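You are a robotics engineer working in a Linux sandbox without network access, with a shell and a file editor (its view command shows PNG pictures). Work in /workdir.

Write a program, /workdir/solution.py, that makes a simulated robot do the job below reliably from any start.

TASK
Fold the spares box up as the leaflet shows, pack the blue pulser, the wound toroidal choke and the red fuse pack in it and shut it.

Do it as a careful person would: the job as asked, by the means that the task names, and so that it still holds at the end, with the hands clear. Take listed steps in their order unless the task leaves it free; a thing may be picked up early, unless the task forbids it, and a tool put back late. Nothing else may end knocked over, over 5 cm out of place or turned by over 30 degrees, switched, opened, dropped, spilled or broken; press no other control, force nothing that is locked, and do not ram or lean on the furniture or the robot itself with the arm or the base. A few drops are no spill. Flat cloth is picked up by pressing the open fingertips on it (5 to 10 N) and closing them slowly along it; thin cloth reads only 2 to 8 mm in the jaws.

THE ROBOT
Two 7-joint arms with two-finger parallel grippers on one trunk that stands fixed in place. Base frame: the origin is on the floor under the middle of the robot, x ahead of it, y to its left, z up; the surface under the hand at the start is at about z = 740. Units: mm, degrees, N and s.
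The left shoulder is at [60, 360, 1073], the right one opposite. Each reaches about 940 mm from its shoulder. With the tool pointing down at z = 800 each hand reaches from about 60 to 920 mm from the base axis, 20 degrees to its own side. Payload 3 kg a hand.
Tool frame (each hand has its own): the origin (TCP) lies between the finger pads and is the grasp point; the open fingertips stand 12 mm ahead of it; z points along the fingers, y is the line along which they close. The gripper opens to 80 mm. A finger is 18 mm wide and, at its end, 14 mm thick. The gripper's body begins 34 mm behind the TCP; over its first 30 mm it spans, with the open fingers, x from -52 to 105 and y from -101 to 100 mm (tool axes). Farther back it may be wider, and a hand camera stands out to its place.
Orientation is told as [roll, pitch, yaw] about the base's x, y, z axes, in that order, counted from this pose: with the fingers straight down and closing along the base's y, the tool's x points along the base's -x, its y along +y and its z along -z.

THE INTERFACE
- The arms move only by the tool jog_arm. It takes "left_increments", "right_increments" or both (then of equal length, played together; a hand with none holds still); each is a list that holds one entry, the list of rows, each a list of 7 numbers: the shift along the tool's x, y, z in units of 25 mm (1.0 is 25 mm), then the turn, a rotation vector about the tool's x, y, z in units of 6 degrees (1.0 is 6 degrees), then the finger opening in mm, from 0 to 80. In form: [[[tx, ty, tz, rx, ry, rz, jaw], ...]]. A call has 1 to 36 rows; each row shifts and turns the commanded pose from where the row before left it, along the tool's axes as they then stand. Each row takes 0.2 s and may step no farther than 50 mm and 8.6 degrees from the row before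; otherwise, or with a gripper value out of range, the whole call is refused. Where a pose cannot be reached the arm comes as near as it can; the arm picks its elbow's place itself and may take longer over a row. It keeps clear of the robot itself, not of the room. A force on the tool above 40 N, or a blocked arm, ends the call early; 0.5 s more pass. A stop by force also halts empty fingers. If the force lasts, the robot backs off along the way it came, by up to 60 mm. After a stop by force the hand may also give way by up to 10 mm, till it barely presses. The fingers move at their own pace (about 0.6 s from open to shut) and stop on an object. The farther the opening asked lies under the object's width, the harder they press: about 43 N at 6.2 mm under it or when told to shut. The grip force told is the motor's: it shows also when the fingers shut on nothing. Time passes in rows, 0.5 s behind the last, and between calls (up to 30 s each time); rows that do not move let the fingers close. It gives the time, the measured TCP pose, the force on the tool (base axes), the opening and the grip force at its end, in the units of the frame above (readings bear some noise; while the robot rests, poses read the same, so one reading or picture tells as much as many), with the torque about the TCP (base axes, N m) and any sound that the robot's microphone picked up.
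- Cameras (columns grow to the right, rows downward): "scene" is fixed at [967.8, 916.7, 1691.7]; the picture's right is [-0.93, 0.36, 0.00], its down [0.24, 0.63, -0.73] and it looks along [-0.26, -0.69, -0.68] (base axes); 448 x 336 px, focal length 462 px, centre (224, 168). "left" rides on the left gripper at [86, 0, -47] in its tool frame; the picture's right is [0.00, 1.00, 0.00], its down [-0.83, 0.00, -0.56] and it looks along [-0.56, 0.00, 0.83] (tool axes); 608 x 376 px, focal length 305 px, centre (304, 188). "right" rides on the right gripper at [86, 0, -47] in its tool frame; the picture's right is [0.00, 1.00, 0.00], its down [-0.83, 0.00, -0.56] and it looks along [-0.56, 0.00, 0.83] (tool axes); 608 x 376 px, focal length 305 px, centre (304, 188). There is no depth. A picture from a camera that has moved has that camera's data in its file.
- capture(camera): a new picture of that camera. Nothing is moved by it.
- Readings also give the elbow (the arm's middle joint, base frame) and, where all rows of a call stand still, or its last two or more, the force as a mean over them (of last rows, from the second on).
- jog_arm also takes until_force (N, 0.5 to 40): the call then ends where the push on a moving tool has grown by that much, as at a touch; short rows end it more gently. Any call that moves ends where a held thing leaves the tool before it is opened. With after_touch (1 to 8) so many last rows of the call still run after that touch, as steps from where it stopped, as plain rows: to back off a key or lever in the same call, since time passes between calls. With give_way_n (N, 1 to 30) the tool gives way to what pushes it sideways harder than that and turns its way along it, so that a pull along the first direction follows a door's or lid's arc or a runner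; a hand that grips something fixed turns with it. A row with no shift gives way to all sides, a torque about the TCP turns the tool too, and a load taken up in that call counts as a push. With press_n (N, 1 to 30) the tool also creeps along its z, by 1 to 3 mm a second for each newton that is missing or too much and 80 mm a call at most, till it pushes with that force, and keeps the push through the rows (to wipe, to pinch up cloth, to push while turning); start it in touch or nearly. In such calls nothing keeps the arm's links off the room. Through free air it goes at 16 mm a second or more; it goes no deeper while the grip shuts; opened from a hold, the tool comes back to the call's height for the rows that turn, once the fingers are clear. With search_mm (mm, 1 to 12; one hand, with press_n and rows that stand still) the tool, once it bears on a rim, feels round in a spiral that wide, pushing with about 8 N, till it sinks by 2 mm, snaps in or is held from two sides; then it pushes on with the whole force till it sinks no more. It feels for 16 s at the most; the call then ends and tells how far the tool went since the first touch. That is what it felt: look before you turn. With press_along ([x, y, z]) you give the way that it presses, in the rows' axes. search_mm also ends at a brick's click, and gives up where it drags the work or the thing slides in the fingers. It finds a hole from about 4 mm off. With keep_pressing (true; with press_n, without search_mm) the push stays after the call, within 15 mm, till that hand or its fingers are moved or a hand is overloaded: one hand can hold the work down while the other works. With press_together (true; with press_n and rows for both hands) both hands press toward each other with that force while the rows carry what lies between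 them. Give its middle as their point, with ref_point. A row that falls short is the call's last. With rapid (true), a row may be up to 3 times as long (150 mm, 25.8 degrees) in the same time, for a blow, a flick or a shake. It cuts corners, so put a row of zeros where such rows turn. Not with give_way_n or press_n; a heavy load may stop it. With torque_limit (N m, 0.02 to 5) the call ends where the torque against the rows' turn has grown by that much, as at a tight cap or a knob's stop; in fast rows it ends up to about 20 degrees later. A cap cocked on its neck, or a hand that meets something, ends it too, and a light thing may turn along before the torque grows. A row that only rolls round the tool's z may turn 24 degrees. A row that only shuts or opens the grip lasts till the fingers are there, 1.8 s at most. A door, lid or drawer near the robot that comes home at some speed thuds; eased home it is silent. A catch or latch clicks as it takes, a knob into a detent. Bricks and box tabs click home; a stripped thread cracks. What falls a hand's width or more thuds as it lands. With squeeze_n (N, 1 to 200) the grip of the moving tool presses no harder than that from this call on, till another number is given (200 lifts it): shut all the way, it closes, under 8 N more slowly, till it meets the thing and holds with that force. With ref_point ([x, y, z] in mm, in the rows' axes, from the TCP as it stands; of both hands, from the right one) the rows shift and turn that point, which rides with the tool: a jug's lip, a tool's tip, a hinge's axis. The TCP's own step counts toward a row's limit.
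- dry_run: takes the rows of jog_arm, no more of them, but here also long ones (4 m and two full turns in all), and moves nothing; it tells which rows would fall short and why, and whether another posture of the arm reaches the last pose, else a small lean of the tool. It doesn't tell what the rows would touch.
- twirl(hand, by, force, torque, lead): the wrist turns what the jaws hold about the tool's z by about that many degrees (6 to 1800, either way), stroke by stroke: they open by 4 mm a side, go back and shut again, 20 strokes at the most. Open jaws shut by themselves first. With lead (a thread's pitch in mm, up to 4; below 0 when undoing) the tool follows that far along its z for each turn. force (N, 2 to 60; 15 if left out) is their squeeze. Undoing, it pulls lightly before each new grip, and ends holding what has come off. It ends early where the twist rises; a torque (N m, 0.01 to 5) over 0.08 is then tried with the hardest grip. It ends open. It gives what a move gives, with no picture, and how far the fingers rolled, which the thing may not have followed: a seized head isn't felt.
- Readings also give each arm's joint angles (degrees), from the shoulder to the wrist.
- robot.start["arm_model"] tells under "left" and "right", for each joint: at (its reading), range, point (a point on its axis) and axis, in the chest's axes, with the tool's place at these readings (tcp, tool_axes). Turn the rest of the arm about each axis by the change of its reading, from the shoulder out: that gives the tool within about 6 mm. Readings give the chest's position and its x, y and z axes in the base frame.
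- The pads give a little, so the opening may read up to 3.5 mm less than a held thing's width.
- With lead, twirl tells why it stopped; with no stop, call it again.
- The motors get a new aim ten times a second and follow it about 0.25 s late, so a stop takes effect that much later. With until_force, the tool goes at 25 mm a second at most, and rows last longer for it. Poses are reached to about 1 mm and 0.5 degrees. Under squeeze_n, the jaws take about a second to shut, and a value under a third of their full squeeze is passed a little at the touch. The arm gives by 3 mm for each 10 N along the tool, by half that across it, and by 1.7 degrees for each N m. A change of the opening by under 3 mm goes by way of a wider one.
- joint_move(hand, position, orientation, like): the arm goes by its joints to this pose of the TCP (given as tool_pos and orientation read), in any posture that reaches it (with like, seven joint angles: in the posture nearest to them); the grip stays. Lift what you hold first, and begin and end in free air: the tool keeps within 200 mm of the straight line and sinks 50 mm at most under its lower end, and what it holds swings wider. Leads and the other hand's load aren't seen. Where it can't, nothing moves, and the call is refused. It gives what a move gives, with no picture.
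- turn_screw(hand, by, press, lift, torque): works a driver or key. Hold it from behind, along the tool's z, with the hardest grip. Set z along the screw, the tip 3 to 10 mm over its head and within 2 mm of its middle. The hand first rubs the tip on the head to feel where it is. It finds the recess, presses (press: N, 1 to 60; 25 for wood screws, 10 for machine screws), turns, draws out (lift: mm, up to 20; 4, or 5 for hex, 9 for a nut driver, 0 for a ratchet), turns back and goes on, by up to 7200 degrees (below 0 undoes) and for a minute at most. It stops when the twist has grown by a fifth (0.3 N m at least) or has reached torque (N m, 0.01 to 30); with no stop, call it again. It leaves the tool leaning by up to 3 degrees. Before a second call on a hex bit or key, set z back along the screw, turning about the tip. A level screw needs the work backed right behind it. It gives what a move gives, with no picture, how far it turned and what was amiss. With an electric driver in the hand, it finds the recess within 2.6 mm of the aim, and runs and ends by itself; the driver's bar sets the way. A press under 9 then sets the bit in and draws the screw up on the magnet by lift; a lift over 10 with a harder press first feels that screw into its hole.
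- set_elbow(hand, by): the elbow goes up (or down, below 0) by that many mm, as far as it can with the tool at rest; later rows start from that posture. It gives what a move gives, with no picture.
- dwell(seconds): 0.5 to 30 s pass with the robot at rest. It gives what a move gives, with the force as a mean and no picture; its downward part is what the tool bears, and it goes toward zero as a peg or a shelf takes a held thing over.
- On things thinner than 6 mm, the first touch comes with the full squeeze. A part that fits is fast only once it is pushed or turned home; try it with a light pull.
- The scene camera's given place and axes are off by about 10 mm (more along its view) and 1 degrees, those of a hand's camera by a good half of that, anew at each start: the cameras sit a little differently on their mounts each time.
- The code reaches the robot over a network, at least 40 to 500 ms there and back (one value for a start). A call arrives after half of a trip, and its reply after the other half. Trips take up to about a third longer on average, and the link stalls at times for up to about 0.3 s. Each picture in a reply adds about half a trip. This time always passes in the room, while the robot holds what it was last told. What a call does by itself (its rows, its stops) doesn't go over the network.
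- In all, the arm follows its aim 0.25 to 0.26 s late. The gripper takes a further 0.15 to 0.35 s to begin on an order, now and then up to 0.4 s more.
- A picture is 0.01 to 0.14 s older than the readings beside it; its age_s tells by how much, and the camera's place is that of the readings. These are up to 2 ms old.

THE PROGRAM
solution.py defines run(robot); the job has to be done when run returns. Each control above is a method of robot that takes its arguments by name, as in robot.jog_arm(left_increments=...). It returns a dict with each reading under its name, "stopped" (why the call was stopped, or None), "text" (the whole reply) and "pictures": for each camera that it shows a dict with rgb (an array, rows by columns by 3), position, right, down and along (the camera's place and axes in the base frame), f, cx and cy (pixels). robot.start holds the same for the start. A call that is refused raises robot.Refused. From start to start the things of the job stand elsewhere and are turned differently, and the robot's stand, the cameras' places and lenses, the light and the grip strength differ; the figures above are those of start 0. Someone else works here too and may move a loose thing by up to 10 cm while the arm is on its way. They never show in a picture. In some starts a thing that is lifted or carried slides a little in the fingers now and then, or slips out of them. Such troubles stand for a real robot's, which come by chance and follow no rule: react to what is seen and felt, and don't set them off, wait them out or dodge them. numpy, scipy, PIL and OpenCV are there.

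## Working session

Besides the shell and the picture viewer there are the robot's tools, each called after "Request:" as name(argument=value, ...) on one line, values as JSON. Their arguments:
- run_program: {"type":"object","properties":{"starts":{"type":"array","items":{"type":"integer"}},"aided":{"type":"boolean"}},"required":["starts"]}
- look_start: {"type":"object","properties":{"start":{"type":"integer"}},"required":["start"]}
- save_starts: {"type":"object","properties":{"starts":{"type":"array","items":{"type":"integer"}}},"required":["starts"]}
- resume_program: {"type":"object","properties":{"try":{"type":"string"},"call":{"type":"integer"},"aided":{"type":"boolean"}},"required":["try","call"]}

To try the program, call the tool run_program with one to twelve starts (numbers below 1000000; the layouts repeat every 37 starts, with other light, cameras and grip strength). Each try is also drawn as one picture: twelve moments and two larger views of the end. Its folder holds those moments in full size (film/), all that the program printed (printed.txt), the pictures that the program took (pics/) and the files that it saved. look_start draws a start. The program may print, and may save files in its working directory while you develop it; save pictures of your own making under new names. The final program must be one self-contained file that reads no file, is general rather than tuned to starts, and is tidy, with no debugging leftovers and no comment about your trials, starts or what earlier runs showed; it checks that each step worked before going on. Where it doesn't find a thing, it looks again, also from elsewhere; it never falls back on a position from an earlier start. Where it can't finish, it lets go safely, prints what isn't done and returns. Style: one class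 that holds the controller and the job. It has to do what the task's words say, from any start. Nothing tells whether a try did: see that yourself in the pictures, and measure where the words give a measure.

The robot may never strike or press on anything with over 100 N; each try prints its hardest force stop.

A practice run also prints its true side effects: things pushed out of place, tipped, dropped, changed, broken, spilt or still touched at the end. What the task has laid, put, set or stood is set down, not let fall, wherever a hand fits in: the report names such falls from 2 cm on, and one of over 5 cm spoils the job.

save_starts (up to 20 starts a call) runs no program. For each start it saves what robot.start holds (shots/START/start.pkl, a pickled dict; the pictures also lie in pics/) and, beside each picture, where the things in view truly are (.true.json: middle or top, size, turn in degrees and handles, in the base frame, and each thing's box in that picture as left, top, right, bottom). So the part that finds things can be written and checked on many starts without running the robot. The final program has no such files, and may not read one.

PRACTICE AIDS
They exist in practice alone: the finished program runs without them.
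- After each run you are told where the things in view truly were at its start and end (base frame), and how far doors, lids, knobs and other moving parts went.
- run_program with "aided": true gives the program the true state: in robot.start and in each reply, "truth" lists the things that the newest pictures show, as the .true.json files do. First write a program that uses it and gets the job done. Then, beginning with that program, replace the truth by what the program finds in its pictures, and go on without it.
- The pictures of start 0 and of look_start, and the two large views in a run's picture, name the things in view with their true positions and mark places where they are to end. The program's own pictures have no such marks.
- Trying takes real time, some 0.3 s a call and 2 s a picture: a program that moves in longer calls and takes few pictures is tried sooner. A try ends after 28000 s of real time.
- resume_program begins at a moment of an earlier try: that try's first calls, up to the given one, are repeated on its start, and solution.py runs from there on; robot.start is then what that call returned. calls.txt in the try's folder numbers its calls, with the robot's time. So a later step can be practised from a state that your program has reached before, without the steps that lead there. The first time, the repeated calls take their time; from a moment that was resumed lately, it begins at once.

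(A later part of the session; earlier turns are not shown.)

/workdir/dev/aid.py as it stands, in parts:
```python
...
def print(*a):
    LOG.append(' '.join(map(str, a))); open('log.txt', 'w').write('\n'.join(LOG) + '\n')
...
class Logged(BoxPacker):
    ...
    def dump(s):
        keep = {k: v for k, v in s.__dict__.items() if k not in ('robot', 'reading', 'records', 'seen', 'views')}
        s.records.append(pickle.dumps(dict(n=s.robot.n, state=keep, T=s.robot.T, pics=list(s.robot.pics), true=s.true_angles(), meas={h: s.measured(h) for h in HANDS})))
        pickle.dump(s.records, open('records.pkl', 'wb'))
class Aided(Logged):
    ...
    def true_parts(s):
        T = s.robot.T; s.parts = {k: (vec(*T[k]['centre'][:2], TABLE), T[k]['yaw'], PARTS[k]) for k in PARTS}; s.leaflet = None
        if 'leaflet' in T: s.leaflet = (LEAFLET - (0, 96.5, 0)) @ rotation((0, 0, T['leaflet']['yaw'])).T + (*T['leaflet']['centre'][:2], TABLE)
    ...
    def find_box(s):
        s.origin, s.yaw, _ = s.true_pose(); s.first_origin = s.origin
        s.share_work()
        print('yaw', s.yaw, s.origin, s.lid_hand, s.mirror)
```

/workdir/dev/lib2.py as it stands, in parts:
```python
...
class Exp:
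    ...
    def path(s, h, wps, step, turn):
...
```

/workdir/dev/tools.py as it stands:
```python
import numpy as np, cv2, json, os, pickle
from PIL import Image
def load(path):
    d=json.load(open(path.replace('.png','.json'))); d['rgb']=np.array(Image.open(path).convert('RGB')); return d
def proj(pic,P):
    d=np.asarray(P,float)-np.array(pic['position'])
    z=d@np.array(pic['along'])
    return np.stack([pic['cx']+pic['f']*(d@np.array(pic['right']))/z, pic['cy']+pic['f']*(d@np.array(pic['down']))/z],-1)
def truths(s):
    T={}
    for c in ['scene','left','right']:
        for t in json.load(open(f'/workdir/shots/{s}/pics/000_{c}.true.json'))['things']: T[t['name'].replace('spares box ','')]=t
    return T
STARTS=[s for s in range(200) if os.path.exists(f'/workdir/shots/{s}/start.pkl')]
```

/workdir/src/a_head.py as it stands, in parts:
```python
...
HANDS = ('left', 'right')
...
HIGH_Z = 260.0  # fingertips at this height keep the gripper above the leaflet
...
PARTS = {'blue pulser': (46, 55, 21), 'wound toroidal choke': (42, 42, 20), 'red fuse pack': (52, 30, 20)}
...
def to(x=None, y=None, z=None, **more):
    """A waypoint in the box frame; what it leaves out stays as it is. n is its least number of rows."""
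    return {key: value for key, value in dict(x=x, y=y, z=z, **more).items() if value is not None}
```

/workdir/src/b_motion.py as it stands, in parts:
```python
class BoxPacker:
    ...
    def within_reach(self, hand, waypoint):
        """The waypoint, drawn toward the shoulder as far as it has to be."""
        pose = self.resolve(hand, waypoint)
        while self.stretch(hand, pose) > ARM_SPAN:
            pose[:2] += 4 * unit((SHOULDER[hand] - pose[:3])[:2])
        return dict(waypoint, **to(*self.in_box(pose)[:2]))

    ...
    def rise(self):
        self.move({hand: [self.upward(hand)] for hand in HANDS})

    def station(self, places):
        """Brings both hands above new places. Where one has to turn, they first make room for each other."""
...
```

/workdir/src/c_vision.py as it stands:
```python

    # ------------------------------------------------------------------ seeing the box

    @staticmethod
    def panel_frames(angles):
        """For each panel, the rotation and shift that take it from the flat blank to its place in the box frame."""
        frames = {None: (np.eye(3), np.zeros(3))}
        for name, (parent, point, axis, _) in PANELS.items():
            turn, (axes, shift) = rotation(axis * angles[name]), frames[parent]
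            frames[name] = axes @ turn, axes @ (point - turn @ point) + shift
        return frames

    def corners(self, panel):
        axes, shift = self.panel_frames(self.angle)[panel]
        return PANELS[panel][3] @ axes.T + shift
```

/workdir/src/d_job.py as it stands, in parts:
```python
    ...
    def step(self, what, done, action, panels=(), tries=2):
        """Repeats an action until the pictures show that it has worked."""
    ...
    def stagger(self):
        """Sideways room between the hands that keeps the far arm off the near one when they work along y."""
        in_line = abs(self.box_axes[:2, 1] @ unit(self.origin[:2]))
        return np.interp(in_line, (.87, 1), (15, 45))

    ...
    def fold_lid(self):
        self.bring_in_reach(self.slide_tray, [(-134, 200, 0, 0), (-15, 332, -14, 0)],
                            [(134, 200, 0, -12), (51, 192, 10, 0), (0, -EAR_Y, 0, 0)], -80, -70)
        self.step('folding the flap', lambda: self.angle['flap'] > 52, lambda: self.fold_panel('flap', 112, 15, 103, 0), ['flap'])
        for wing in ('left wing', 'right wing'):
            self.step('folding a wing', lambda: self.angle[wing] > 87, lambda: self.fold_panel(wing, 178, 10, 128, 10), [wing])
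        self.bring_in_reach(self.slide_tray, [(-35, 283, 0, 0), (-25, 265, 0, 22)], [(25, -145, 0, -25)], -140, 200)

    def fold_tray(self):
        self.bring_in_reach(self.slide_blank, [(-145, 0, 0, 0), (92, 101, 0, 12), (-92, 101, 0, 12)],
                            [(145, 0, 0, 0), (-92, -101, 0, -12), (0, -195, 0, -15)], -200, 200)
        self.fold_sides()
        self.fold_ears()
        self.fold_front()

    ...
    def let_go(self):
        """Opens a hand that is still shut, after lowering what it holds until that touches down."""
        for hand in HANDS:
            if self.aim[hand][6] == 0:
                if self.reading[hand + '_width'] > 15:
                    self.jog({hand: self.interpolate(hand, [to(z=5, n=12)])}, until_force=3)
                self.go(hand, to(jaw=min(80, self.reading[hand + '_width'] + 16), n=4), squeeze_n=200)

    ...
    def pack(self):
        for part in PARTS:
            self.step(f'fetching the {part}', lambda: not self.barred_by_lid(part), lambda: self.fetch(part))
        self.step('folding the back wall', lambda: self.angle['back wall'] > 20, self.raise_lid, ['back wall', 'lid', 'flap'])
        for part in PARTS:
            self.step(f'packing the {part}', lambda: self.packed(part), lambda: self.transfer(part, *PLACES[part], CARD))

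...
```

View /workdir/pics/a.png

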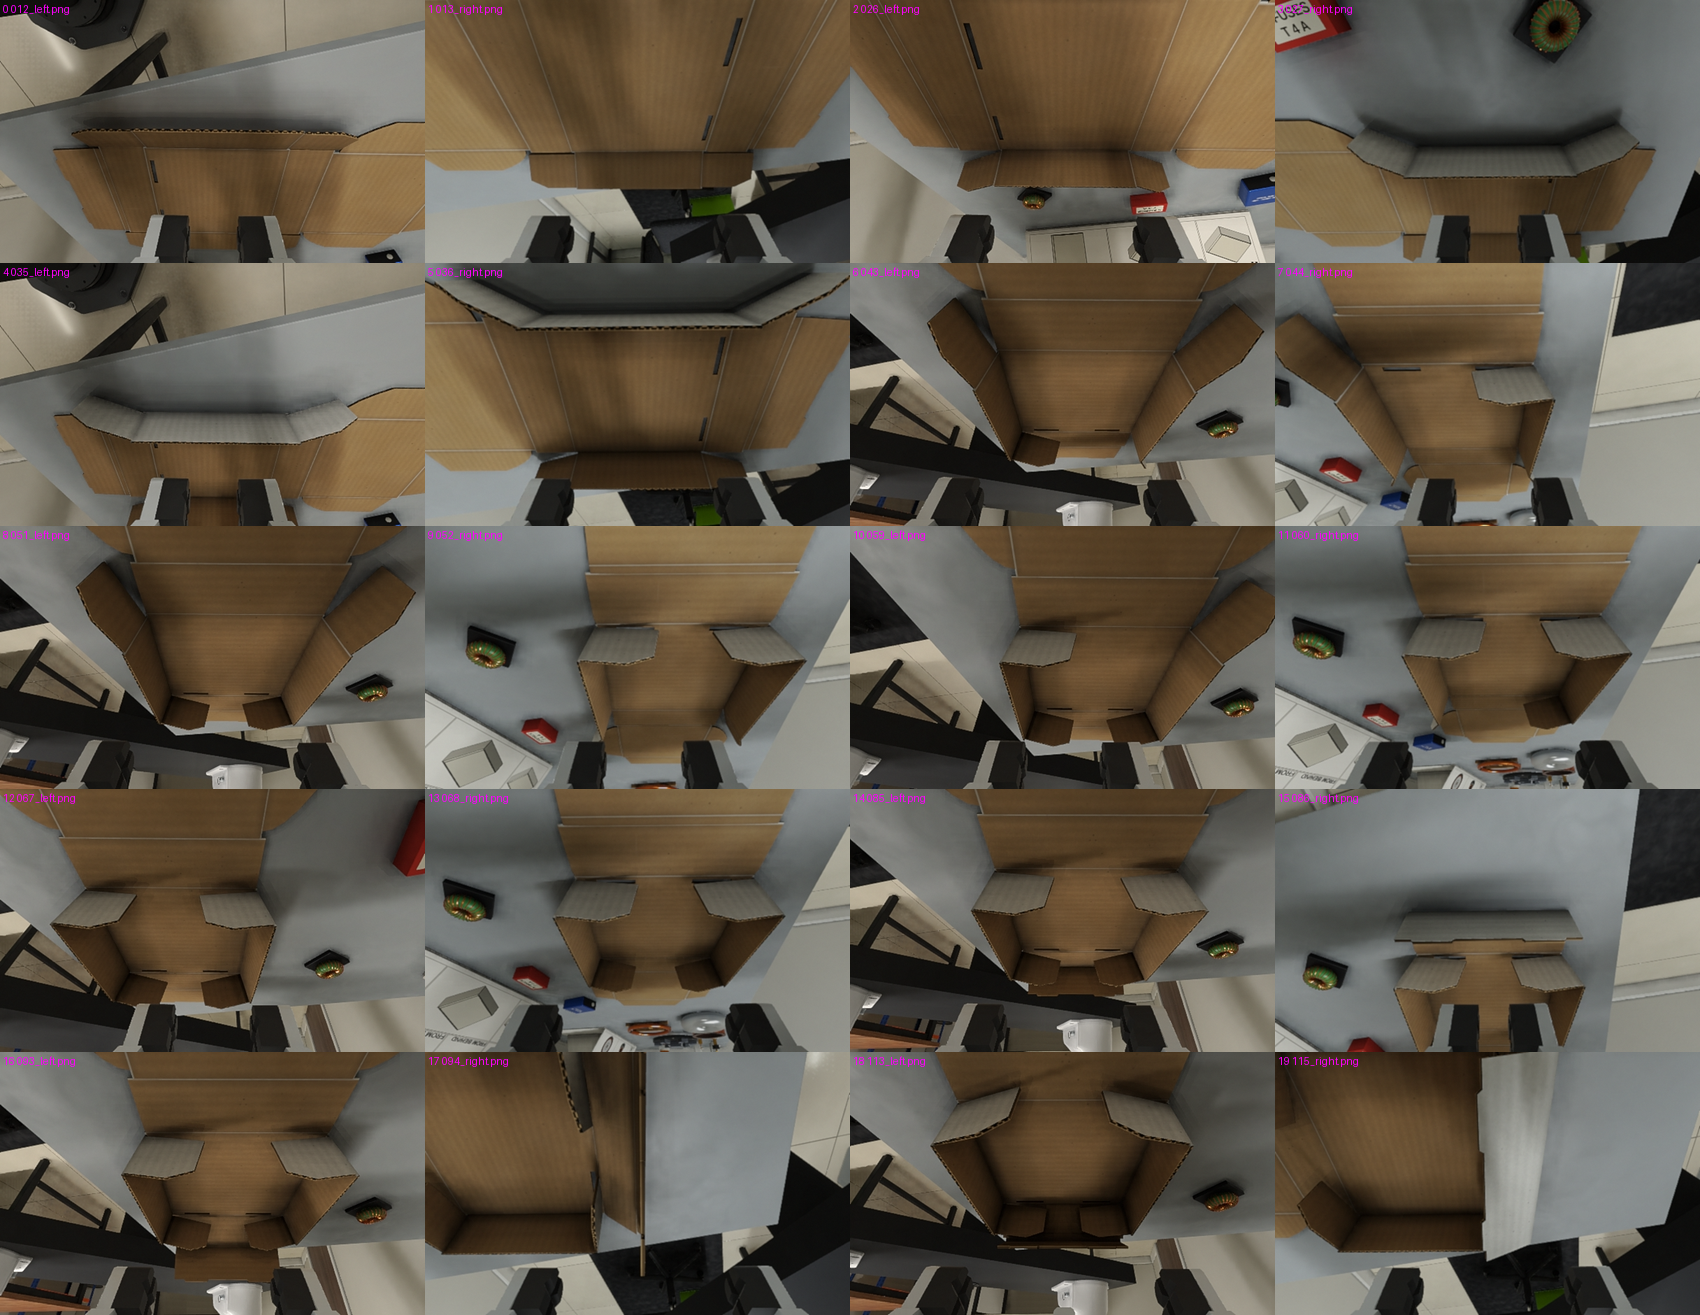

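```bash
cd /workdir && cat dev/paper.py dev/P && python -c "
import sys;sys.path.insert(0,'dev')
from tools import *
Z=[]
for s in STARTS:
    d=pickle.load(open(f'shots/{s}/start.pkl','rb'));Z.append(np.r_[d['left_tool_pos'],d['right_tool_pos'],d['left_orientation'][2],d['right_orientation'][2]])
Z=np.array(Z);print(Z.min(0),Z.max(0)); print(d['pictures']['left'].keys())
print([(s,int(truths(s)['spares box']['yaw'])) for s in STARTS])
"
```

```text
"""Paper run: follows the job on every layout without the simulator; reports arm gaps and stretch per stage."""
import sys,glob; sys.path.insert(0,'/workdir/dev')
from tools import *
exec(''.join(open(f).read() for f in sorted(glob.glob('/workdir/src/[a-d]_*.py'))))
U=lambda v:v/np.linalg.norm(v)
def armpts(s,h,pose):
    up=-s.tool_axes(pose)[:,2]; tip=pose[:3]; S=SHOULDER[h]
    T=tip+222*up; d=S-T; W=T+88*U(d-up*(d@up)); v=W-S; L=np.linalg.norm(v); v=v/L
    a=(L*L+327**2-393**2)/(2*L); E=S+a*v+np.sqrt(max(0,327**2-a*a))*U(np.array([0,0,1])-v*v[2])
    k=[E,W,T+30*up,tip+170*up]
    return np.concatenate([np.linspace(u,w,12) for u,w in zip(k,k[1:])])
NOM={'raising the first side':{'left side':40},'folding the second side':{'right side':82},'folding the first side':{'left side':82},
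 'lifting the inner wall':{'inner wall':67},'raising the front wall':{'front wall':41},'locking the inner wall':{'front wall':90,'wall top':80,'inner wall':100,'left side':90,'right side':90},'folding the back wall':{'back wall':39}}
NAMES=['left side','right side','left front ear','right front ear','left back ear','right back ear','front wall','wall top','inner wall','back wall','lid','left wing','right wing','flap']
class Paper(BoxPacker):
    def __init__(s,n):
        class Rb: start=pickle.load(open(f'/workdir/shots/{n}/start.pkl','rb'))
        super().__init__(Rb); s.T=truths(n); b=s.T['spares box']; s.origin=vec(*b['centre'][:2],740); s.yaw=b['yaw']; s.first_origin=s.origin
        s.share_work() if hasattr(s,'share_work') else s.share(); s.track=[]; s.stage='start'; s.k=0
        T=s.T; s.parts = {k: (vec(*T[k]['centre'][:2], TABLE), T[k]['yaw'], PARTS[k]) for k in PARTS}; s.reading=dict(s.reading,left_width=45,right_width=45); s.notes=[]
        if 'leaflet' in T: s.leaflet = (LEAFLET - (0, 96.5, 0)) @ rotation((0, 0, T['leaflet']['yaw'])).T + (*T['leaflet']['centre'][:2], TABLE)
    def locate(s,*a): pass
    def transfer(s,part,x,y,az,f):
        c,h,p=s.plan_grasp(part,s.angle['back wall']); s.reading[h+'_width']=p[6]-22; c2,w=s.plan_carry(part,s.angle['back wall'],h,p,x,y,az)
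        s.notes.append(f"{part[0]}{h[0].upper()}{np.hypot(*p[4:6]):.0f}/{c:.0f}+{c2:.0f}"+(f"z{w[0][2]-740:.0f}" if w[0][2]>840 else '')+'*'*(f==0))
        super().transfer(part,x,y,az,f); c,_,z=s.parts[part]; s.parts[part]=c,s.aim[h][3],z
    def share(s):
        n = vec(-s.origin[1], s.origin[0], 0); ax = s.box_axes
        if ax[:, 1] @ n < 0: s.lid_hand, s.tray_hand = 'right', 'left'
        s.mirror = -1 if (ax[:, 0] @ n > 0) == (s.lid_hand == 'left') else 1
    def jog(s,tracks,**o):
        for i in range(max(map(len,tracks.values()))):
            for h,p in tracks.items(): s.aim[h]=p[i].copy()
            s.track.append((s.stage,{h:s.aim[h].copy() for h in HANDS},s.origin.copy(),dict(s.angle)))
        return 'click'
    def measured(s,h): return s.aim[h].copy() if hasattr(s,'track') else super().measured(h)
    def force(s,h): return vec(0,0,25)
    def skim_table(s,*a): pass
    def bear_on(s,hand,w,away,depth,push): s.go(hand,w(depth)); return depth
    def survey(s,*a,**k): pass
    def step(s,what,done,action,panels=(),tries=1):
        if done(): return
        s.stage=(''.join(w[0] for w in panels[0].split()).upper()+(what[:2] if 'wall' in what or 'side' in what else '') if panels else what[:4]+what.split()[2][0]); action(); s.rise()
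        s.angle.update(NOM.get(what,{p:{'ear':85,'wing':96,'flap':58}.get(p.split()[-1],0) for p in panels}))

# hand boxes in (tool x, tool y, height above tip)
BOX={'body':((-27,27),(-100,100),(46,115)),'block':((-52,-27),(-25,25),(62,99)),'cam':((27,105),(-23,23),(52,100)),'neck':((-45,45),(-45,45),(115,200))}
def surf(b):
    g=np.stack(np.meshgrid(*[np.linspace(lo,hi,int((hi-lo)/12)+2) for lo,hi in b]),-1).reshape(-1,3); B=np.array(b)
    return g[((g==B[:,0])|(g==B[:,1])).any(1)]
PTS=np.concatenate([surf(b) for b in BOX.values()])
def handpts(s,p): return (PTS*[1,1,-1])@s.tool_axes(p).T+p[:3]
def boxd(q,b):
    B=np.array(b,float); d=np.abs(q-B.mean(1))-(B[:,1]-B[:,0])/2
    return (np.linalg.norm(np.maximum(d,0),axis=1)+np.minimum(d.max(1),0)).min()
def handd(s,p,pts):
    q=((pts-p[:3])@s.tool_axes(p))*[1,1,-1]; return min(boxd(q,b) for b in BOX.values())
def cardpts(s,o,ang):
    F=s.panel_frames(ang); out=[]
    for k,(_,_,_,ol) in PANELS.items():
        e=np.concatenate([np.linspace(a,b,int(np.linalg.norm(a-b)/10)+2) for a,b in zip(ol,np.roll(ol,1,0))]); out.append(e@F[k][0].T+F[k][1])
    return np.concatenate(out)@s.box_axes.T+o
def leafpts(s):
    if s.leaflet is None: return None
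    return np.concatenate([np.linspace(a,b,30) for a,b in np.linspace(s.leaflet[:2],s.leaflet[:1:-1],24)])
    u,v=np.meshgrid(np.linspace(-1,1,30),np.linspace(-1,1,41)); L=np.stack([u*t['size'][0]/2,v*t['size'][1]/2,(1-abs(v))*t['size'][2]],-1).reshape(-1,3)
    return L@rotation((0,0,t['yaw'])).T+[*t['centre'][:2],740]
if __name__=='__main__':
  np.set_printoptions(precision=0,suppress=True,linewidth=200)
  for n in ([int(a) for a in sys.argv[2].split(',')] if len(sys.argv)>2 else [n for n in STARTS if n<37 or n==44]):
    s=Paper(n); eval(sys.argv[1]); res={}; LF=leafpts(s); last=None
    for st,P,o,ang in s.track:
        for h in HANDS: P[h][2]=max(P[h][2],743.2+9*sin(np.hypot(*P[h][4:6]))) if P[h][2]<740.5 else P[h][2]
        a,b=(armpts(s,h,P[h]) for h in HANDS); key=(tuple(o),tuple(ang.values()))
        if key!=last: CP=cardpts(s,o,ang); last=key
        m={'a':np.linalg.norm(a[:,None]-b,axis=2).min()-140,'R':714-max(s.stretch(h,P[h]) for h in HANDS),
           'h':min(handd(s,P[h],handpts(s,P[s.other(h)])) for h in HANDS)-10,'c':min(handd(s,P[h],CP) for h in HANDS)-3 if st not in('FWlo','shut') else 9,
           'f':min(np.linalg.norm(q[:24,None]-(CP if LF is None else np.r_[CP,LF]),axis=2).min() for q in (a,b))-70 if st!='shut' else 9,
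           'L':min(handd(s,P[h],LF) for h in HANDS)-25 if LF is not None else 9}
        for k,v in m.items():
            if v<res.get((st,k),(0,))[0]: res[st,k]=(v,P,o)
    print(n,int(s.yaw),' '.join(f"{st}:{k}{v[0]:.0f}" for (st,k),v in res.items() if v[0]<-1),'|',*s.notes)
    if len(sys.argv)>3:
        for k,v in res.items(): s.origin=v[2]; print('  ',k,round(v[0]),s.in_box(v[1][s.lid_hand]),s.in_box(v[1][s.tray_hand]))
#!/bin/bash
cd /workdir; export OMP_NUM_THREADS=1 OPENBLAS_NUM_THREADS=1
python3 dev/paper.py "$1" 0,1,2,3,4,5,6,8,9,10,11,12,13,14,15,16,17,18 > /tmp/p1 2>&1 &
python3 dev/paper.py "$1" 19,20,21,22,23,24,25,26,27,28,29,30,31,32,33,34,35,36,44 > /tmp/p2 2>&1; wait; cat /tmp/p1 /tmp/p2
[ 405.8    7.1  974.9  401.2 -467.3  975.3    0.     0. ] [ 6.7990e+02  3.8970e+02  1.0778e+03  6.5150e+02 -1.2450e+02  1.0800e+03
  0.0000e+00  1.0000e-01]
dict_keys(['position', 'right', 'down', 'along', 'f', 'cx', 'cy', 'age_s', 'rgb'])
[(0, -38), (1, -91), (2, -43), (3, -59), (4, -90), (5, -66), (6, -58), (8, -43), (9, -36), (10, -86), (11, -19), (12, -55), (13, -77), (14, -71), (15, -110), (16, -69), (17, -24), (18, -48), (19, -102), (20, -112), (21, -72), (22, -65), (23, -70), (24, -62), (25, -80), (26, -80), (27, 84), (28, -75), (29, -15), (30, -77), (31, -66), (32, -16), (33, -67), (34, -32), (35, 68), (36, -45), (37, -38), (38, -91), (44, -102)]
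```

```bash
cd /workdir && cat >> src/c_vision.py <<'E'
    def look_over(self):
        """Pictures along and across the flat blank; the hands get there by a high way."""
        views, x = [], self.stagger()
        for self.free_z, lid, tray in ((HIGH_Z, to(-x - 20, 125, az=90), to(x + 20, -115, az=-90)),
                                       (150.0, to(-130, 0, az=180), to(90, 0, az=0))):
            self.station({hand: self.within_reach(hand, dict(place, z=self.free_z, lx=0, ly=0, jaw=80))
                          for hand, place in ((self.lid_hand, lid), (self.tray_hand, tray))})
            views += [self.look(hand) for hand in HANDS]
        self.free_z = 130.0
        return views

E
python - <<'E'
import re
p='/workdir/dev/aid.py'; t=open(p).read()
t=t.replace("""        print('yaw', s.yaw, s.origin, s.lid_hand, s.mirror)
""","""        print('yaw', s.yaw, s.origin, s.lid_hand, s.mirror); s.dump()
        s.look_over(); s.true_parts(); s.dump()
    def look(s, h): s.robot.capture(camera=h)
""")
t=t.replace("for k in PARTS}; s.leaflet","for k in PARTS if k in T}; s.leaflet")
open(p,'w').write(t)
E
dev/P 's.look_over(),s.fold_sides()' | grep -E 'start|LSra' 
```

```text
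(no output)
```

```bash
cd /workdir && sed -i 's/^    def locate(s,\*a): pass/    def locate(s,*a): pass\n    def look(s,*a): pass/' dev/paper.py && dev/P 's.look_over(),s.fold_sides()' | grep -v -E '^[0-9]+ -?[0-9]+ +\|'
```

```text
11 -19 LSfo:a-3 |
23 -70 start:L-6 |
29 -15 RSfo:R-8 LSfo:a-8 |
32 -16 LSra:a-3 LSfo:a-10 |
35 68 RSfo:L-4 |
```

```bash
cd /workdir && cat >> src/d_job.py <<'E'

    def is_shut(self):
        return self.angle['back wall'] + self.angle['lid'] > 172

    def run(self):
        try:
            self.find_box()
            self.fold_tray()
            self.fold_lid()
            self.pack()
            self.step('shutting the lid', self.is_shut, self.shut_lid, ['back wall', 'lid', 'flap'])
        except (RuntimeError, InterruptedError, self.robot.Refused) as trouble:
            print(f'Not done: {trouble}, and all that follows it.')
            self.let_go()
            self.rise()
E
dev/mk 's.run()'
```

```text
(no output)
```

Request:
run_program(starts=[1,27,29], aided=true)

```text
start 1: the program ran to its end; ended at 31 s after 18 calls; force stops 0; side effects: none; picture: runs/068_start1/film.png
truly, at the start (base frame, mm): spares box middle [553.0, 31.0, 741.0], turned -91.0 degrees; blue pulser middle [772.0, -183.0, 750.0], turned 91.0 degrees; spares box inside top [555.0, 31.0, 743.0], turned -91.0 degrees; wound toroidal choke middle [447.0, -240.0, 750.0], turned -167.0 degrees; red fuse pack middle [642.0, -201.0, 750.0], turned 151.0 degrees; leaflet middle [589.0, -381.0, 873.0], turned 179.0 degrees; spares box left back ear middle [658.0, 134.0, 741.0], turned to 0.0 degrees (shut 90.0, open 0.0); spares box left side middle [555.0, 136.0, 741.0], turned to -0.0 degrees (shut 90.0, open 0.0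); spares box back wall middle [656.0, 29.0, 741.0], turned to -0.0 degrees (shut 90.0, open 0.0); spares box left lid wing middle [759.0, 122.0, 741.0], turned to 0.0 degrees (shut 90.0, open 0.0); spares box lid middle [754.0, 27.0, 741.0], turned to 0.0 degrees (shut 90.0, open 0.0); spares box left front ear middle [450.0, 138.0, 741.0], turned to -0.0 degrees (shut 90.0, open 0.0); spares box front wall middle [450.0, 33.0, 741.0], turned to -0.0 degrees (shut 90.0, open 0.0); spares box right back ear middle [654.0, -77.0, 741.0], turned to 0.0 degrees (shut 90.0, open 0.0); spares box wall top middle [422.0, 33.0, 741.0], turned to -0.0 degrees (shut 90.0, open 0.0); spares box right side middle [551.0, -75.0, 741.0], turned to 0.0 degrees (shut 90.0, open 0.0)
truly, at the end (base frame, mm): spares box middle [553.0, 31.0, 741.0], turned -91.0 degrees; blue pulser middle [772.0, -183.0, 750.0], turned 91.0 degrees; spares box inside top [555.0, 31.0, 743.0], turned -91.0 degrees; red fuse pack middle [642.0, -201.0, 750.0], turned 151.0 degrees; spares box lid middle [754.0, 27.0, 741.0], turned to 0.0 degrees (shut 90.0, open 0.0); spares box left side middle [555.0, 136.0, 741.0], turned to -0.0 degrees (shut 90.0, open 0.0); spares box right lid wing middle [755.0, -69.0, 741.0], turned to 0.0 degrees (shut 90.0, open 0.0); spares box lid flap middle [848.0, 25.0, 741.0], turned to 0.0 degrees (shut 90.0, open 0.0); spares box back wall middle [656.0, 29.0, 741.0], turned to -0.0 degrees (shut 90.0, open 0.0); spares box left back ear middle [658.0, 134.0, 741.0], turned to 0.0 degrees (shut 90.0, open 0.0); spares box front wall middle [450.0, 33.0, 741.0], turned to -0.0 degrees (shut 90.0, open 0.0); spares box left front ear middle [450.0, 138.0, 741.0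], turned to -0.0 degrees (shut 90.0, open 0.0); spares box left lid wing middle [759.0, 122.0, 741.0], turned to 0.0 degrees (shut 90.0, open 0.0); spares box right side middle [551.0, -75.0, 741.0], turned to 0.0 degrees (shut 90.0, open 0.0); small toroid middle [922.0, 45.0, 757.0], turned 180.0 degrees; spares box wall top middle [422.0, 33.0, 741.0], turned to -0.0 degrees (shut 90.0, open 0.0)
truly, parts that move: spares box left back ear turns from 90 (shut) to 0 (open) degrees: 0 at the start, 0 to 0 on the way, 0 at the end; spares box left side turns from 90 (shut) to 0 (open) degrees: -0 at the start, -0 to -0 on the way, -0 at the end; spares box back wall turns from 90 (shut) to 0 (open) degrees: -0 at the start, -0 to -0 on the way, -0 at the end; spares box left lid wing turns from 90 (shut) to 0 (open) degrees: 0 at the start, 0 to 0 on the way, 0 at the end; spares box lid turns from 90 (shut) to 0 (open) degrees: 0 at the start, 0 to 0 on the way, 0 at the end; spares box left front ear turns from 90 (shut) to 0 (open) degrees: -0 at the start, -0 to -0 on the way, -0 at the end; spares box front wall turns from 90 (shut) to 0 (open) degrees: -0 at the start, -0 to -0 on the way, -0 at the end; spares box right back ear turns from 90 (shut) to 0 (open) degrees: 0 at the start, 0 to 0 on the way, 0 at the end

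start 27: the program ran to its end; ended at 261 s after 106 calls; force stops 0; side effects: none; picture: runs/068_start27/film.png
truly, at the start (base frame, mm): spares box middle [665.0, 41.0, 741.0], turned 84.0 degrees; blue pulser middle [840.0, -138.0, 750.0], turned -149.0 degrees; spares box inside top [663.0, 42.0, 743.0], turned 84.0 degrees; wound toroidal choke middle [603.0, -203.0, 750.0], turned 163.0 degrees; red fuse pack middle [481.0, -178.0, 750.0], turned 94.0 degrees; leaflet middle [721.0, -375.0, 873.0], turned 177.0 degrees; spares box right side middle [676.0, 146.0, 741.0], turned to -0.0 degrees (shut 90.0, open 0.0); spares box right back ear middle [574.0, 158.0, 741.0], turned to 0.0 degrees (shut 90.0, open 0.0); spares box right front ear middle [781.0, 135.0, 741.0], turned to -0.0 degrees (shut 90.0, open 0.0); spares box back wall middle [562.0, 53.0, 741.0], turned to -0.0 degrees (shut 90.0, open 0.0); spares box right lid wing middle [472.0, 159.0, 741.0], turned to 0.0 degrees (shut 90.0, open 0.0); spares box left back ear middle [551.0, -52.0, 741.0], turned to 0.0 degrees (shut 90.0, open 0.0); spares box front wall middle [767.0, 30.0, 741.0], turned to -0.0 degrees (shut 90.0, open 0.0); spares box wall top middle [795.0, 27.0, 741.0], turned to -0.0 degrees (shut 90.0, open 0.0); spares box lid middle [465.0, 64.0, 741.0], turned to -0.0 degrees (shut 90.0, open 0.0); spares box left lid wing middle [451.0, -31.0, 741.0], turned to 0.0 degrees (shut 90.0, open 0.0)
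truly, at the end (base frame, mm): spares box middle [612.0, 61.0, 742.0], turned 85.0 degrees; blue pulser middle [840.0, -138.0, 750.0], turned -149.0 degrees; spares box inside top [611.0, 61.0, 743.0], turned 85.0 degrees; spares box inner wall middle [740.0, 49.0, 778.0], turned to 69.6 degrees (shut 90.0, open 0.0); spares box right back ear middle [535.0, 125.0, 767.0], turned to 74.7 degrees (shut 90.0, open 0.0); spares box wall top middle [741.0, 49.0, 753.0], turned to 20.0 degrees (shut 90.0, open 0.0); spares box left front ear middle [687.0, 0.0, 767.0], turned to 82.9 degrees (shut 90.0, open 0.0); spares box right front ear middle [696.0, 108.0, 768.0], turned to 83.0 degrees (shut 90.0, open 0.0); spares box front wall middle [715.0, 51.0, 746.0], turned to 11.1 degrees (shut 90.0, open 0.0); spares box back wall middle [510.0, 70.0, 742.0], turned to -0.1 degrees (shut 90.0, open 0.0); spares box right side middle [620.0, 144.0, 766.0], turned to 85.8 degrees (shut 90.0, open 0.0); spares box right lid wing middle [418.0, 174.0, 741.0], turned to -0.0 degrees (shut 90.0, open 0.0); spares box left back ear middle [530.0, 12.0, 767.0], turned to 85.4 degrees (shut 90.0, open 0.0); spares box lid middle [412.0, 79.0, 741.0], turned to 0.1 degrees (shut 90.0, open 0.0); spares box left side middle [605.0, -22.0, 766.0], turned to 87.3 degrees (shut 90.0, open 0.0); spares box left lid wing middle [400.0, -16.0, 742.0], turned to 0.4 degrees (shut 90.0, open 0.0)
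truly, parts that move: spares box right side turns from 90 (shut) to 0 (open) degrees: -0 at the start, -0 to 153.8 on the way, 85.8 at the end; spares box right back ear turns from 90 (shut) to 0 (open) degrees: 0 at the start, -55.2 to 87.7 on the way, 74.7 at the end; spares box right front ear turns from 90 (shut) to 0 (open) degrees: -0 at the start, -55.3 to 90.1 on the way, 83 at the end; spares box back wall turns from 90 (shut) to 0 (open) degrees: -0 at the start, -1.6 to 0.6 on the way, -0.1 at the end; spares box right lid wing turns from 90 (shut) to 0 (open) degrees: 0 at the start, 0 to 0 on the way, -0 at the end; spares box left back ear turns from 90 (shut) to 0 (open) degrees: 0 at the start, -63.5 to 92.7 on the way, 85.4 at the end; spares box front wall turns from 90 (shut) to 0 (open) degrees: -0 at the start, -0.1 to 90.7 on the way, 11.1 at the end; spares box wall top turns from 90 (shut) to 0 (open) degrees: -0 at the start, -0 to 60 on the way, 20 at the end

start 29: the program ran to its end; ended at 54 s after 33 calls; force stops 0; side effects: none; picture: runs/068_start29/film.png
truly, at the start (base frame, mm): spares box middle [605.0, 80.0, 741.0], turned -15.0 degrees; blue pulser middle [843.0, 30.0, 750.0], turned -132.0 degrees; spares box inside top [605.0, 82.0, 743.0], turned -15.0 degrees; wound toroidal choke middle [772.0, -35.0, 750.0], turned -105.0 degrees; red fuse pack middle [463.0, -132.0, 750.0], turned -49.0 degrees; spares box left back ear middle [529.0, 206.0, 741.0], turned to 0.0 degrees (shut 90.0, open 0.0); spares box left side middle [503.0, 107.0, 741.0], turned to 0.0 degrees (shut 90.0, open 0.0); spares box back wall middle [631.0, 180.0, 741.0], turned to -0.0 degrees (shut 90.0, open 0.0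); spares box left lid wing middle [564.0, 302.0, 741.0], turned to 0.0 degrees (shut 90.0, open 0.0); spares box lid middle [655.0, 275.0, 741.0], turned to -0.0 degrees (shut 90.0, open 0.0); spares box inner wall middle [565.0, -72.0, 741.0], turned to 0.0 degrees (shut 90.0, open 0.0); spares box wall top middle [572.0, -46.0, 741.0], turned to -0.0 degrees (shut 90.0, open 0.0); spares box left front ear middle [476.0, 5.0, 741.0], turned to -0.0 degrees (shut 90.0, open 0.0); spares box front wall middle [579.0, -20.0, 741.0], turned to -0.0 degrees (shut 90.0, open 0.0); spares box right back ear middle [733.0, 153.0, 741.0], turned to 0.0 degrees (shut 90.0, open 0.0); leaflet middle [833.0, -201.0, 873.0], turned -138.0 degrees
truly, at the end (base frame, mm): spares box middle [603.0, 70.0, 741.0], turned -15.0 degrees; blue pulser middle [843.0, 30.0, 750.0], turned -132.0 degrees; spares box inside top [604.0, 72.0, 743.0], turned -15.0 degrees; wound toroidal choke middle [772.0, -35.0, 750.0], turned -105.0 degrees; red fuse pack middle [463.0, -132.0, 750.0], turned -49.0 degrees; spares box left side middle [501.0, 97.0, 742.0], turned to 0.0 degrees (shut 90.0, open 0.0); spares box right side middle [705.0, 43.0, 742.0], turned to 0.1 degrees (shut 90.0, open 0.0); spares box front wall middle [577.0, -30.0, 742.0], turned to 0.0 degrees (shut 90.0, open 0.0); spares box left back ear middle [527.0, 196.0, 742.0], turned to 0.0 degrees (shut 90.0, open 0.0); spares box left front ear middle [475.0, -5.0, 742.0], turned to 0.0 degrees (shut 90.0, open 0.0); spares box back wall middle [630.0, 170.0, 741.0], turned to 0.0 degrees (shut 90.0, open 0.0); spares box right front ear middle [679.0, -58.0, 742.0], turned to 0.0 degrees (shut 90.0, open 0.0);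 spares box right back ear middle [731.0, 143.0, 742.0], turned to 0.1 degrees (shut 90.0, open 0.0); spares box wall top middle [570.0, -56.0, 742.0], turned to -0.0 degrees (shut 90.0, open 0.0); spares box inner wall middle [563.0, -83.0, 742.0], turned to -0.0 degrees (shut 90.0, open 0.0); spares box lid middle [654.0, 265.0, 741.0], turned to -0.0 degrees (shut 90.0, open 0.0)
truly, parts that move: spares box left back ear turns from 90 (shut) to 0 (open) degrees: 0 at the start, 0 to 0 on the way, 0 at the end; spares box left side turns from 90 (shut) to 0 (open) degrees: 0 at the start, 0 to 0 on the way, 0 at the end; spares box back wall turns from 90 (shut) to 0 (open) degrees: -0 at the start, -0 to 0.1 on the way, 0 at the end; spares box left lid wing turns from 90 (shut) to 0 (open) degrees: 0 at the start, 0 to 0.1 on the way, 0.1 at the end; spares box lid turns from 90 (shut) to 0 (open) degrees: -0 at the start, -0 to -0 on the way, -0 at the end; spares box inner wall turns from 90 (shut) to 0 (open) degrees: 0 at the start, 0 to 0 on the way, -0 at the end; spares box wall top turns from 90 (shut) to 0 (open) degrees: -0 at the start, -0 to -0 on the way, -0 at the end; spares box left front ear turns from 90 (shut) to 0 (open) degrees: -0 at the start, -0 to -0 on the way, 0 at the end
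```

```bash
ls /workdir/runs | tail -4
```

```text
067_start6
068_start1
068_start27
068_start29
```

```bash
cd /workdir && dev/L 068_start1; dev/L 068_start29; dev/L 068_start27 | grep -v fold_ear | grep -v hold_and; ls -la --time-style=full-iso runs/068*/log.txt runs/068*/*/log.txt 2>/dev/null
```

```text
yaw -91.0 [553. 31. 740.] right -1
#9 slide_blank t22 A[-35.6 228. 31.8] F[-1 -1 0] w60 B[36.3 -3.3 10.8] F[0 0 0] w60 | // right hand out of reach, approached as far as the arm can: row 3 (row 3: the arm is stretched; short by 20.0 mm and 0.0 degrees)
sliding the box into reach: a hand could not reach its place
#14 slide_blank t28 A[-37.2 227.8 9.] F[2 0 -1] w60 B[33.8 10.7 6.8] F[0 0 0] w60 | // right hand out of reach, approached as far as the arm can: row 5 (row 5: the arm is stretched; short by 4.0 mm and 0.0 degrees)
Not done: sliding the box into reach, and all that follows it.
yaw -15.0 [605. 80. 740.] left 1
#8 slide_blank t21 A[-34.6 215.2 12.6] F[0 0 -1] w60 B[35.3 -14.4 12.] F[0 -1 0] w60 | box=[0 -11]0t0
#13 hold_and_reach t31 A[-144.3 -0.2 0.8] F[1 1 0] w20 B[31.6 1.1 4.3] F[-4 -2 16] w60 | box=[1 1]0t0
#14 bear_on t33 B[31.7 1.1 4.2] F[-5 -5 21] w60 | 
#15 bear_on t34 A[-142.5 -0.6 1.] F[1 1 0] w20 | // left hand out of reach, approached as far as the arm can: row 3 (row 3: the arm would meet the other arm; short by 4.0 mm and 0.0 degrees)
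#16 bear_on t36 A[-142.5 -0.6 1.] F[0 1 0] w20 | // left hand out of reach, approached as far as the arm can: row 4 (row 4: the arm would meet the other arm; short by 4.0 mm and 0.0 degrees)
#17 bear_on t37 A[-142.5 -0.6 1.] F[0 0 -1] w20 | // left hand out of reach, approached as far as the arm can: row 1 (row 1: the arm would meet the other arm; short by 4.0 mm and 0.0 degrees)
#18 lift_edge t38 A[-142.5 -0.6 1.] F[0 0 0] w20 | // left hand out of reach, approached as far as the arm can: row 1 (row 1: the arm would meet the other arm; short by 15.0 mm and 0.0 degrees)
raising the first side: a hand could not reach its place
#23 hold_and_reach t44 A[-144.8 1.4 1.3] F[0 0 0] w20 B[30.9 1.4 4.] F[-4 -4 16] w60 | box=[0 1]0t0
#24 bear_on t46 B[30.9 1.4 4.] F[-5 -3 20] w60 | box=[1 1]0t0
#25 skim_table t47 A[-144.7 1. 0.4] F[-1 -1 0] w20 | 
#26 bear_on t49 A[-144.1 0.7 0.7] F[1 0 -1] w20 | // left hand out of reach, approached as far as the arm can: row 3 (row 3: the arm would meet the other arm; short by 3.0 mm and 0.0 degrees)
#27 bear_on t49 A[-144.1 0.7 0.7] F[0 1 1] w20 | // left hand out of reach, approached as far as the arm can: row 1 (row 1: the arm would meet the other arm; short by 4.0 mm and 0.0 degrees)
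#28 bear_on t50 A[-144.1 0.7 0.7] F[1 1 0] w20 | // left hand out of reach, approached as far as the arm can: row 1 (row 1: the arm would meet the other arm; short by 4.0 mm and 0.0 degrees)
#29 lift_edge t51 A[-144.1 0.7 0.8] F[-1 0 -1] w20 | // left hand out of reach, approached as far as the arm can: row 1 (row 1: the arm would meet the other arm; short by 16.0 mm and 0.0 degrees)
raising the first side: a hand could not reach its place
Not done: raising the first side, and all that follows it.
yaw 84.0 [665. 41. 740.] left -1
#8 slide_blank t29 A[-36.3 410.7 12.3] F[0 0 0] w60 B[36.2 180.1 11.8] F[0 0 1] w60 | box=[-3 146]0t0
#13 slide_blank t38 A[-35. 264.9 11.9] F[0 0 0] w60 B[35.4 35. 12.7] F[-1 -1 0] w60 | box=[-1 30]1t0
#19 bear_on t50 A[-138.5 -0. 0.3] F[-11 0 0] w20 | 
#20 lift_edge t53 A[-127.4 0. 31.1] F[-10 1 2] w20 | LS=40
#21 lift_edge t55 A[-148.2 0. 1.8] F[0 0 0] w20 | box=[-3 0]0t0 LS=15
#22 fold_panel t58 A[-144.1 0.6 47.9] F[0 0 0] w20 | LS=34
#28 bear_on t68 B[137.4 -0.3 0.9] F[11 -2 1] w20 | box=[-1 -1]0t0
#29 lift_edge t70 B[126.1 -0.3 31.6] F[10 0 3] w20 | RS=38
#30 lift_edge t72 B[145.9 0.1 2.7] F[0 1 -1] w20 | box=[2 -1]0t0 RS=14
#31 fold_panel t80 B[54.8 -1.3 16.9] F[9 0 5] w20 | box=[1 -2]0t0 RS=156 RF=-64 RB=-64
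#32 fold_panel t83 B[145.4 1.1 49.] F[0 0 1] w20 | RS=87 RF=-31 RB=-31
#38 fold_panel t98 A[-55.3 -1.1 17.4] F[-10 2 4] w20 | LS=154 LF=-55 LB=-55
#39 fold_panel t101 A[-144.6 -0.2 49.2] F[0 0 0] w20 | box=[0 -1]0t0 LS=85 LF=-26 LB=-26
#57 bear_on t147 B[34.8 -116. 5.5] F[5 7 22] w70 | 
#70 skim_table t180 B[0.6 -194. 0.5] F[0 0 0] w12 | 
#71 bear_on t182 B[2. -188. 1.9] F[0 -10 -1] w12 | box=[1 1]-1t0
#72 bear_on t184 B[2.8 -187.6 2.5] F[1 -13 0] w12 | 
#73 lift_edge t186 B[1.9 -167.2 39.7] F[2 -6 4] w12 | WT=26 IW=31
#74 lift_edge t188 B[0. -197. 1.8] F[1 0 0] w12 | box=[1 -4]-1t0 WT=9 IW=12
#75 curl_front t195 B[0.3 -161.1 56.2] F[0 -1 0] w12 | WT=11 IW=67
#81 raise_front t215 B[-0.5 -114.2 110.4] F[0 1 0] w70 | FW=43 IW=36
#87 roll_front t226 A[1. 75.3 46.7] F[0 2 12] w59 | LS=89 RS=88 LB=87 RB=90
#88 roll_front t230 B[17.2 -70.3 12.5] F[0 2 3] w37 | box=[1 -4]0t0 LF=90 RF=90 LB=81 RB=84 FW=88 WT=21 IW=124
#89 roll_front t232 B[17.5 -75. 11.1] F[0 -4 -2] w16 | box=[1 -3]0t0 RS=90 LB=84 RB=86 FW=91 WT=44 IW=128
#90 roll_front t233 B[17. -77.1 10.7] F[1 -1 1] w11 | box=[0 -2]0t0 LS=91 WT=59 IW=121
#91 roll_front t235 B[17.1 -78. 10.9] F[1 -2 0] w9 | 
#92 roll_front t236 A[0.5 74.3 48.1] F[0 0 1] w60 | box=[0 -1]0t0 LB=86 RB=89 // left hand out of reach, approached as far as the arm can: row 1 (row 1: the arm would meet the other arm; short by 7.0 mm and 0.0 degrees)
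locking the inner wall: a hand could not reach its place
#93 rise t237 A[0.2 73.9 131.9] F[0 2 6] w60 B[17.8 -77.8 129.4] F[0 -3 -8] w12 | box=[0 -10]0t13 RB=92 BW=-2
#96 station t240 A[-69.3 130.8 131.] F[1 1 0] w50 B[1.5 -77.3 129.4] F[0 -1 0] w50 | box=[-5 -7]0t0 LS=86 RS=87 LF=85 RF=85 LB=75 FW=52 WT=32 IW=70 BW=0
#97 slide_tray t247 B[-0.5 -235.7 21.4] F[1 0 0] w50 | box=[-5 -110]0t0 LF=83 FW=22 WT=25 IW=66
#98 rise t248 A[-70.1 289.9 130.7] F[0 0 1] w50 B[0.2 -74.4 130.3] F[1 0 0] w50 | box=[-7 33]1t0 FW=38 IW=62
#102 slide_tray t257 B[-1. -103.4 21.9] F[-1 0 0] w50 | box=[-2 17]0t0 RF=83 RB=85 FW=11 WT=20 IW=70
Not done: sliding the box into reach, and all that follows it.
-rw-r--r-- 1 agent agent 1350 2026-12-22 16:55:19.355256355 +0000 runs/068_start1/log.txt
-rw-r--r-- 1 agent agent 7105 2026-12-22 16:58:14.962970989 +0000 runs/068_start27/log.txt
-rw-r--r-- 1 agent agent 3205 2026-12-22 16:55:34.627247418 +0000 runs/068_start29/log.txt
```

```bash
cd /workdir && ls runs/068_start29 runs/068_start29/film; head -c 600 runs/068_start29/calls.txt; cat dev/kin.py
```

```text
runs/068_start29:
calls.txt
film
film.png
log.txt
pics
printed.txt
records.pkl
solution.py

runs/068_start29/film:
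00_0s.png
01_6s.png
02_12s.png
03_18s.png
04_23s.png
05_29s.png
06_29s.png
07_34s.png
08_40s.png
09_46s.png
10_53s.png
11_54s.png
1 6.0 s jog_arm
2 6.2 s capture
3 6.3 s capture
4 11.9 s jog_arm
5 12.0 s capture
6 12.2 s capture
7 17.8 s jog_arm
8 21.4 s jog_arm
9 22.7 s jog_arm
10 22.8 s capture
11 23.0 s capture
12 28.6 s jog_arm
13 31.4 s jog_arm
14 33.3 s jog_arm
15 34.5 s jog_arm
16 36.0 s jog_arm
17 36.8 s jog_arm
18 37.6 s jog_arm
19 39.2 s jog_arm
20 39.4 s capture
21 39.5 s capture
22 41.6 s jog_arm
23 44.5 s jog_arm
24 46.3 s jog_arm
25 47.3 s jog_arm
26 48.6 s jog_arm
27 49.4 s jog_arm
28 50.3 s jog_arm
29 51.1 s jog_arm
30 52.5 s jog_arm
31 52.7 s capture
32 52.9 s capture
33 54.2 s jog_arm
import numpy as np, pickle
from scipy.spatial.transform import Rotation as Rot
np.set_printoptions(precision=0,suppress=True,linewidth=200)
def fk(m,q):
    R=np.eye(3); t=np.array([0,0,1073.]); pts=[]; ax=[]
    for i in range(7):
        p=np.array(m['point'][i]); a=np.array(m['axis'][i])
        pts.append(R@p+t); ax.append(R@a)
        r=Rot.from_rotvec(a*(q[i]-m['at'][i]),degrees=True).as_matrix()
        t=t+R@(p-r@p); R=R@r
    return np.array(pts),np.array(ax),R@m['tcp']+t,R@np.array(m['tool_axes']).T
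def line(m,q,n=20):
    p,a,t,R=fk(m,q)
    k=[p[3],p[4],p[6]-107*R[:,2],p[6]+40*R[:,2]]
    return np.concatenate([np.linspace(u,v,n) for u,v in zip(k,k[1:])]),p
if __name__=='__main__':
    M,D=pickle.load(open('/workdir/runs/020_start4/d.pkl','rb'))
    for d in D:
        if 'reach' not in d['text']: continue
        a,pa=line(M['left'],d['left_joint angles']); b,pb=line(M['right'],d['right_joint angles'])
        dd=np.linalg.norm(a[:,None]-b,axis=2); i,j=np.unravel_index(dd.argmin(),dd.shape)
        def sw(p):
            u=p[4]-p[0]; n=np.cross([0,0,1],u); return (p[3]-p[0])@n/np.linalg.norm(n)
        print('meet' in d['text'],round(dd.min()),i,j,b[j]-a[i],'elbow off plane',round(sw(pa)),round(sw(pb)),'wr',round(np.linalg.norm(pa[4]-pa[0])),np.array(d['left_joint angles']),np.array(d['right_joint angles']))
```

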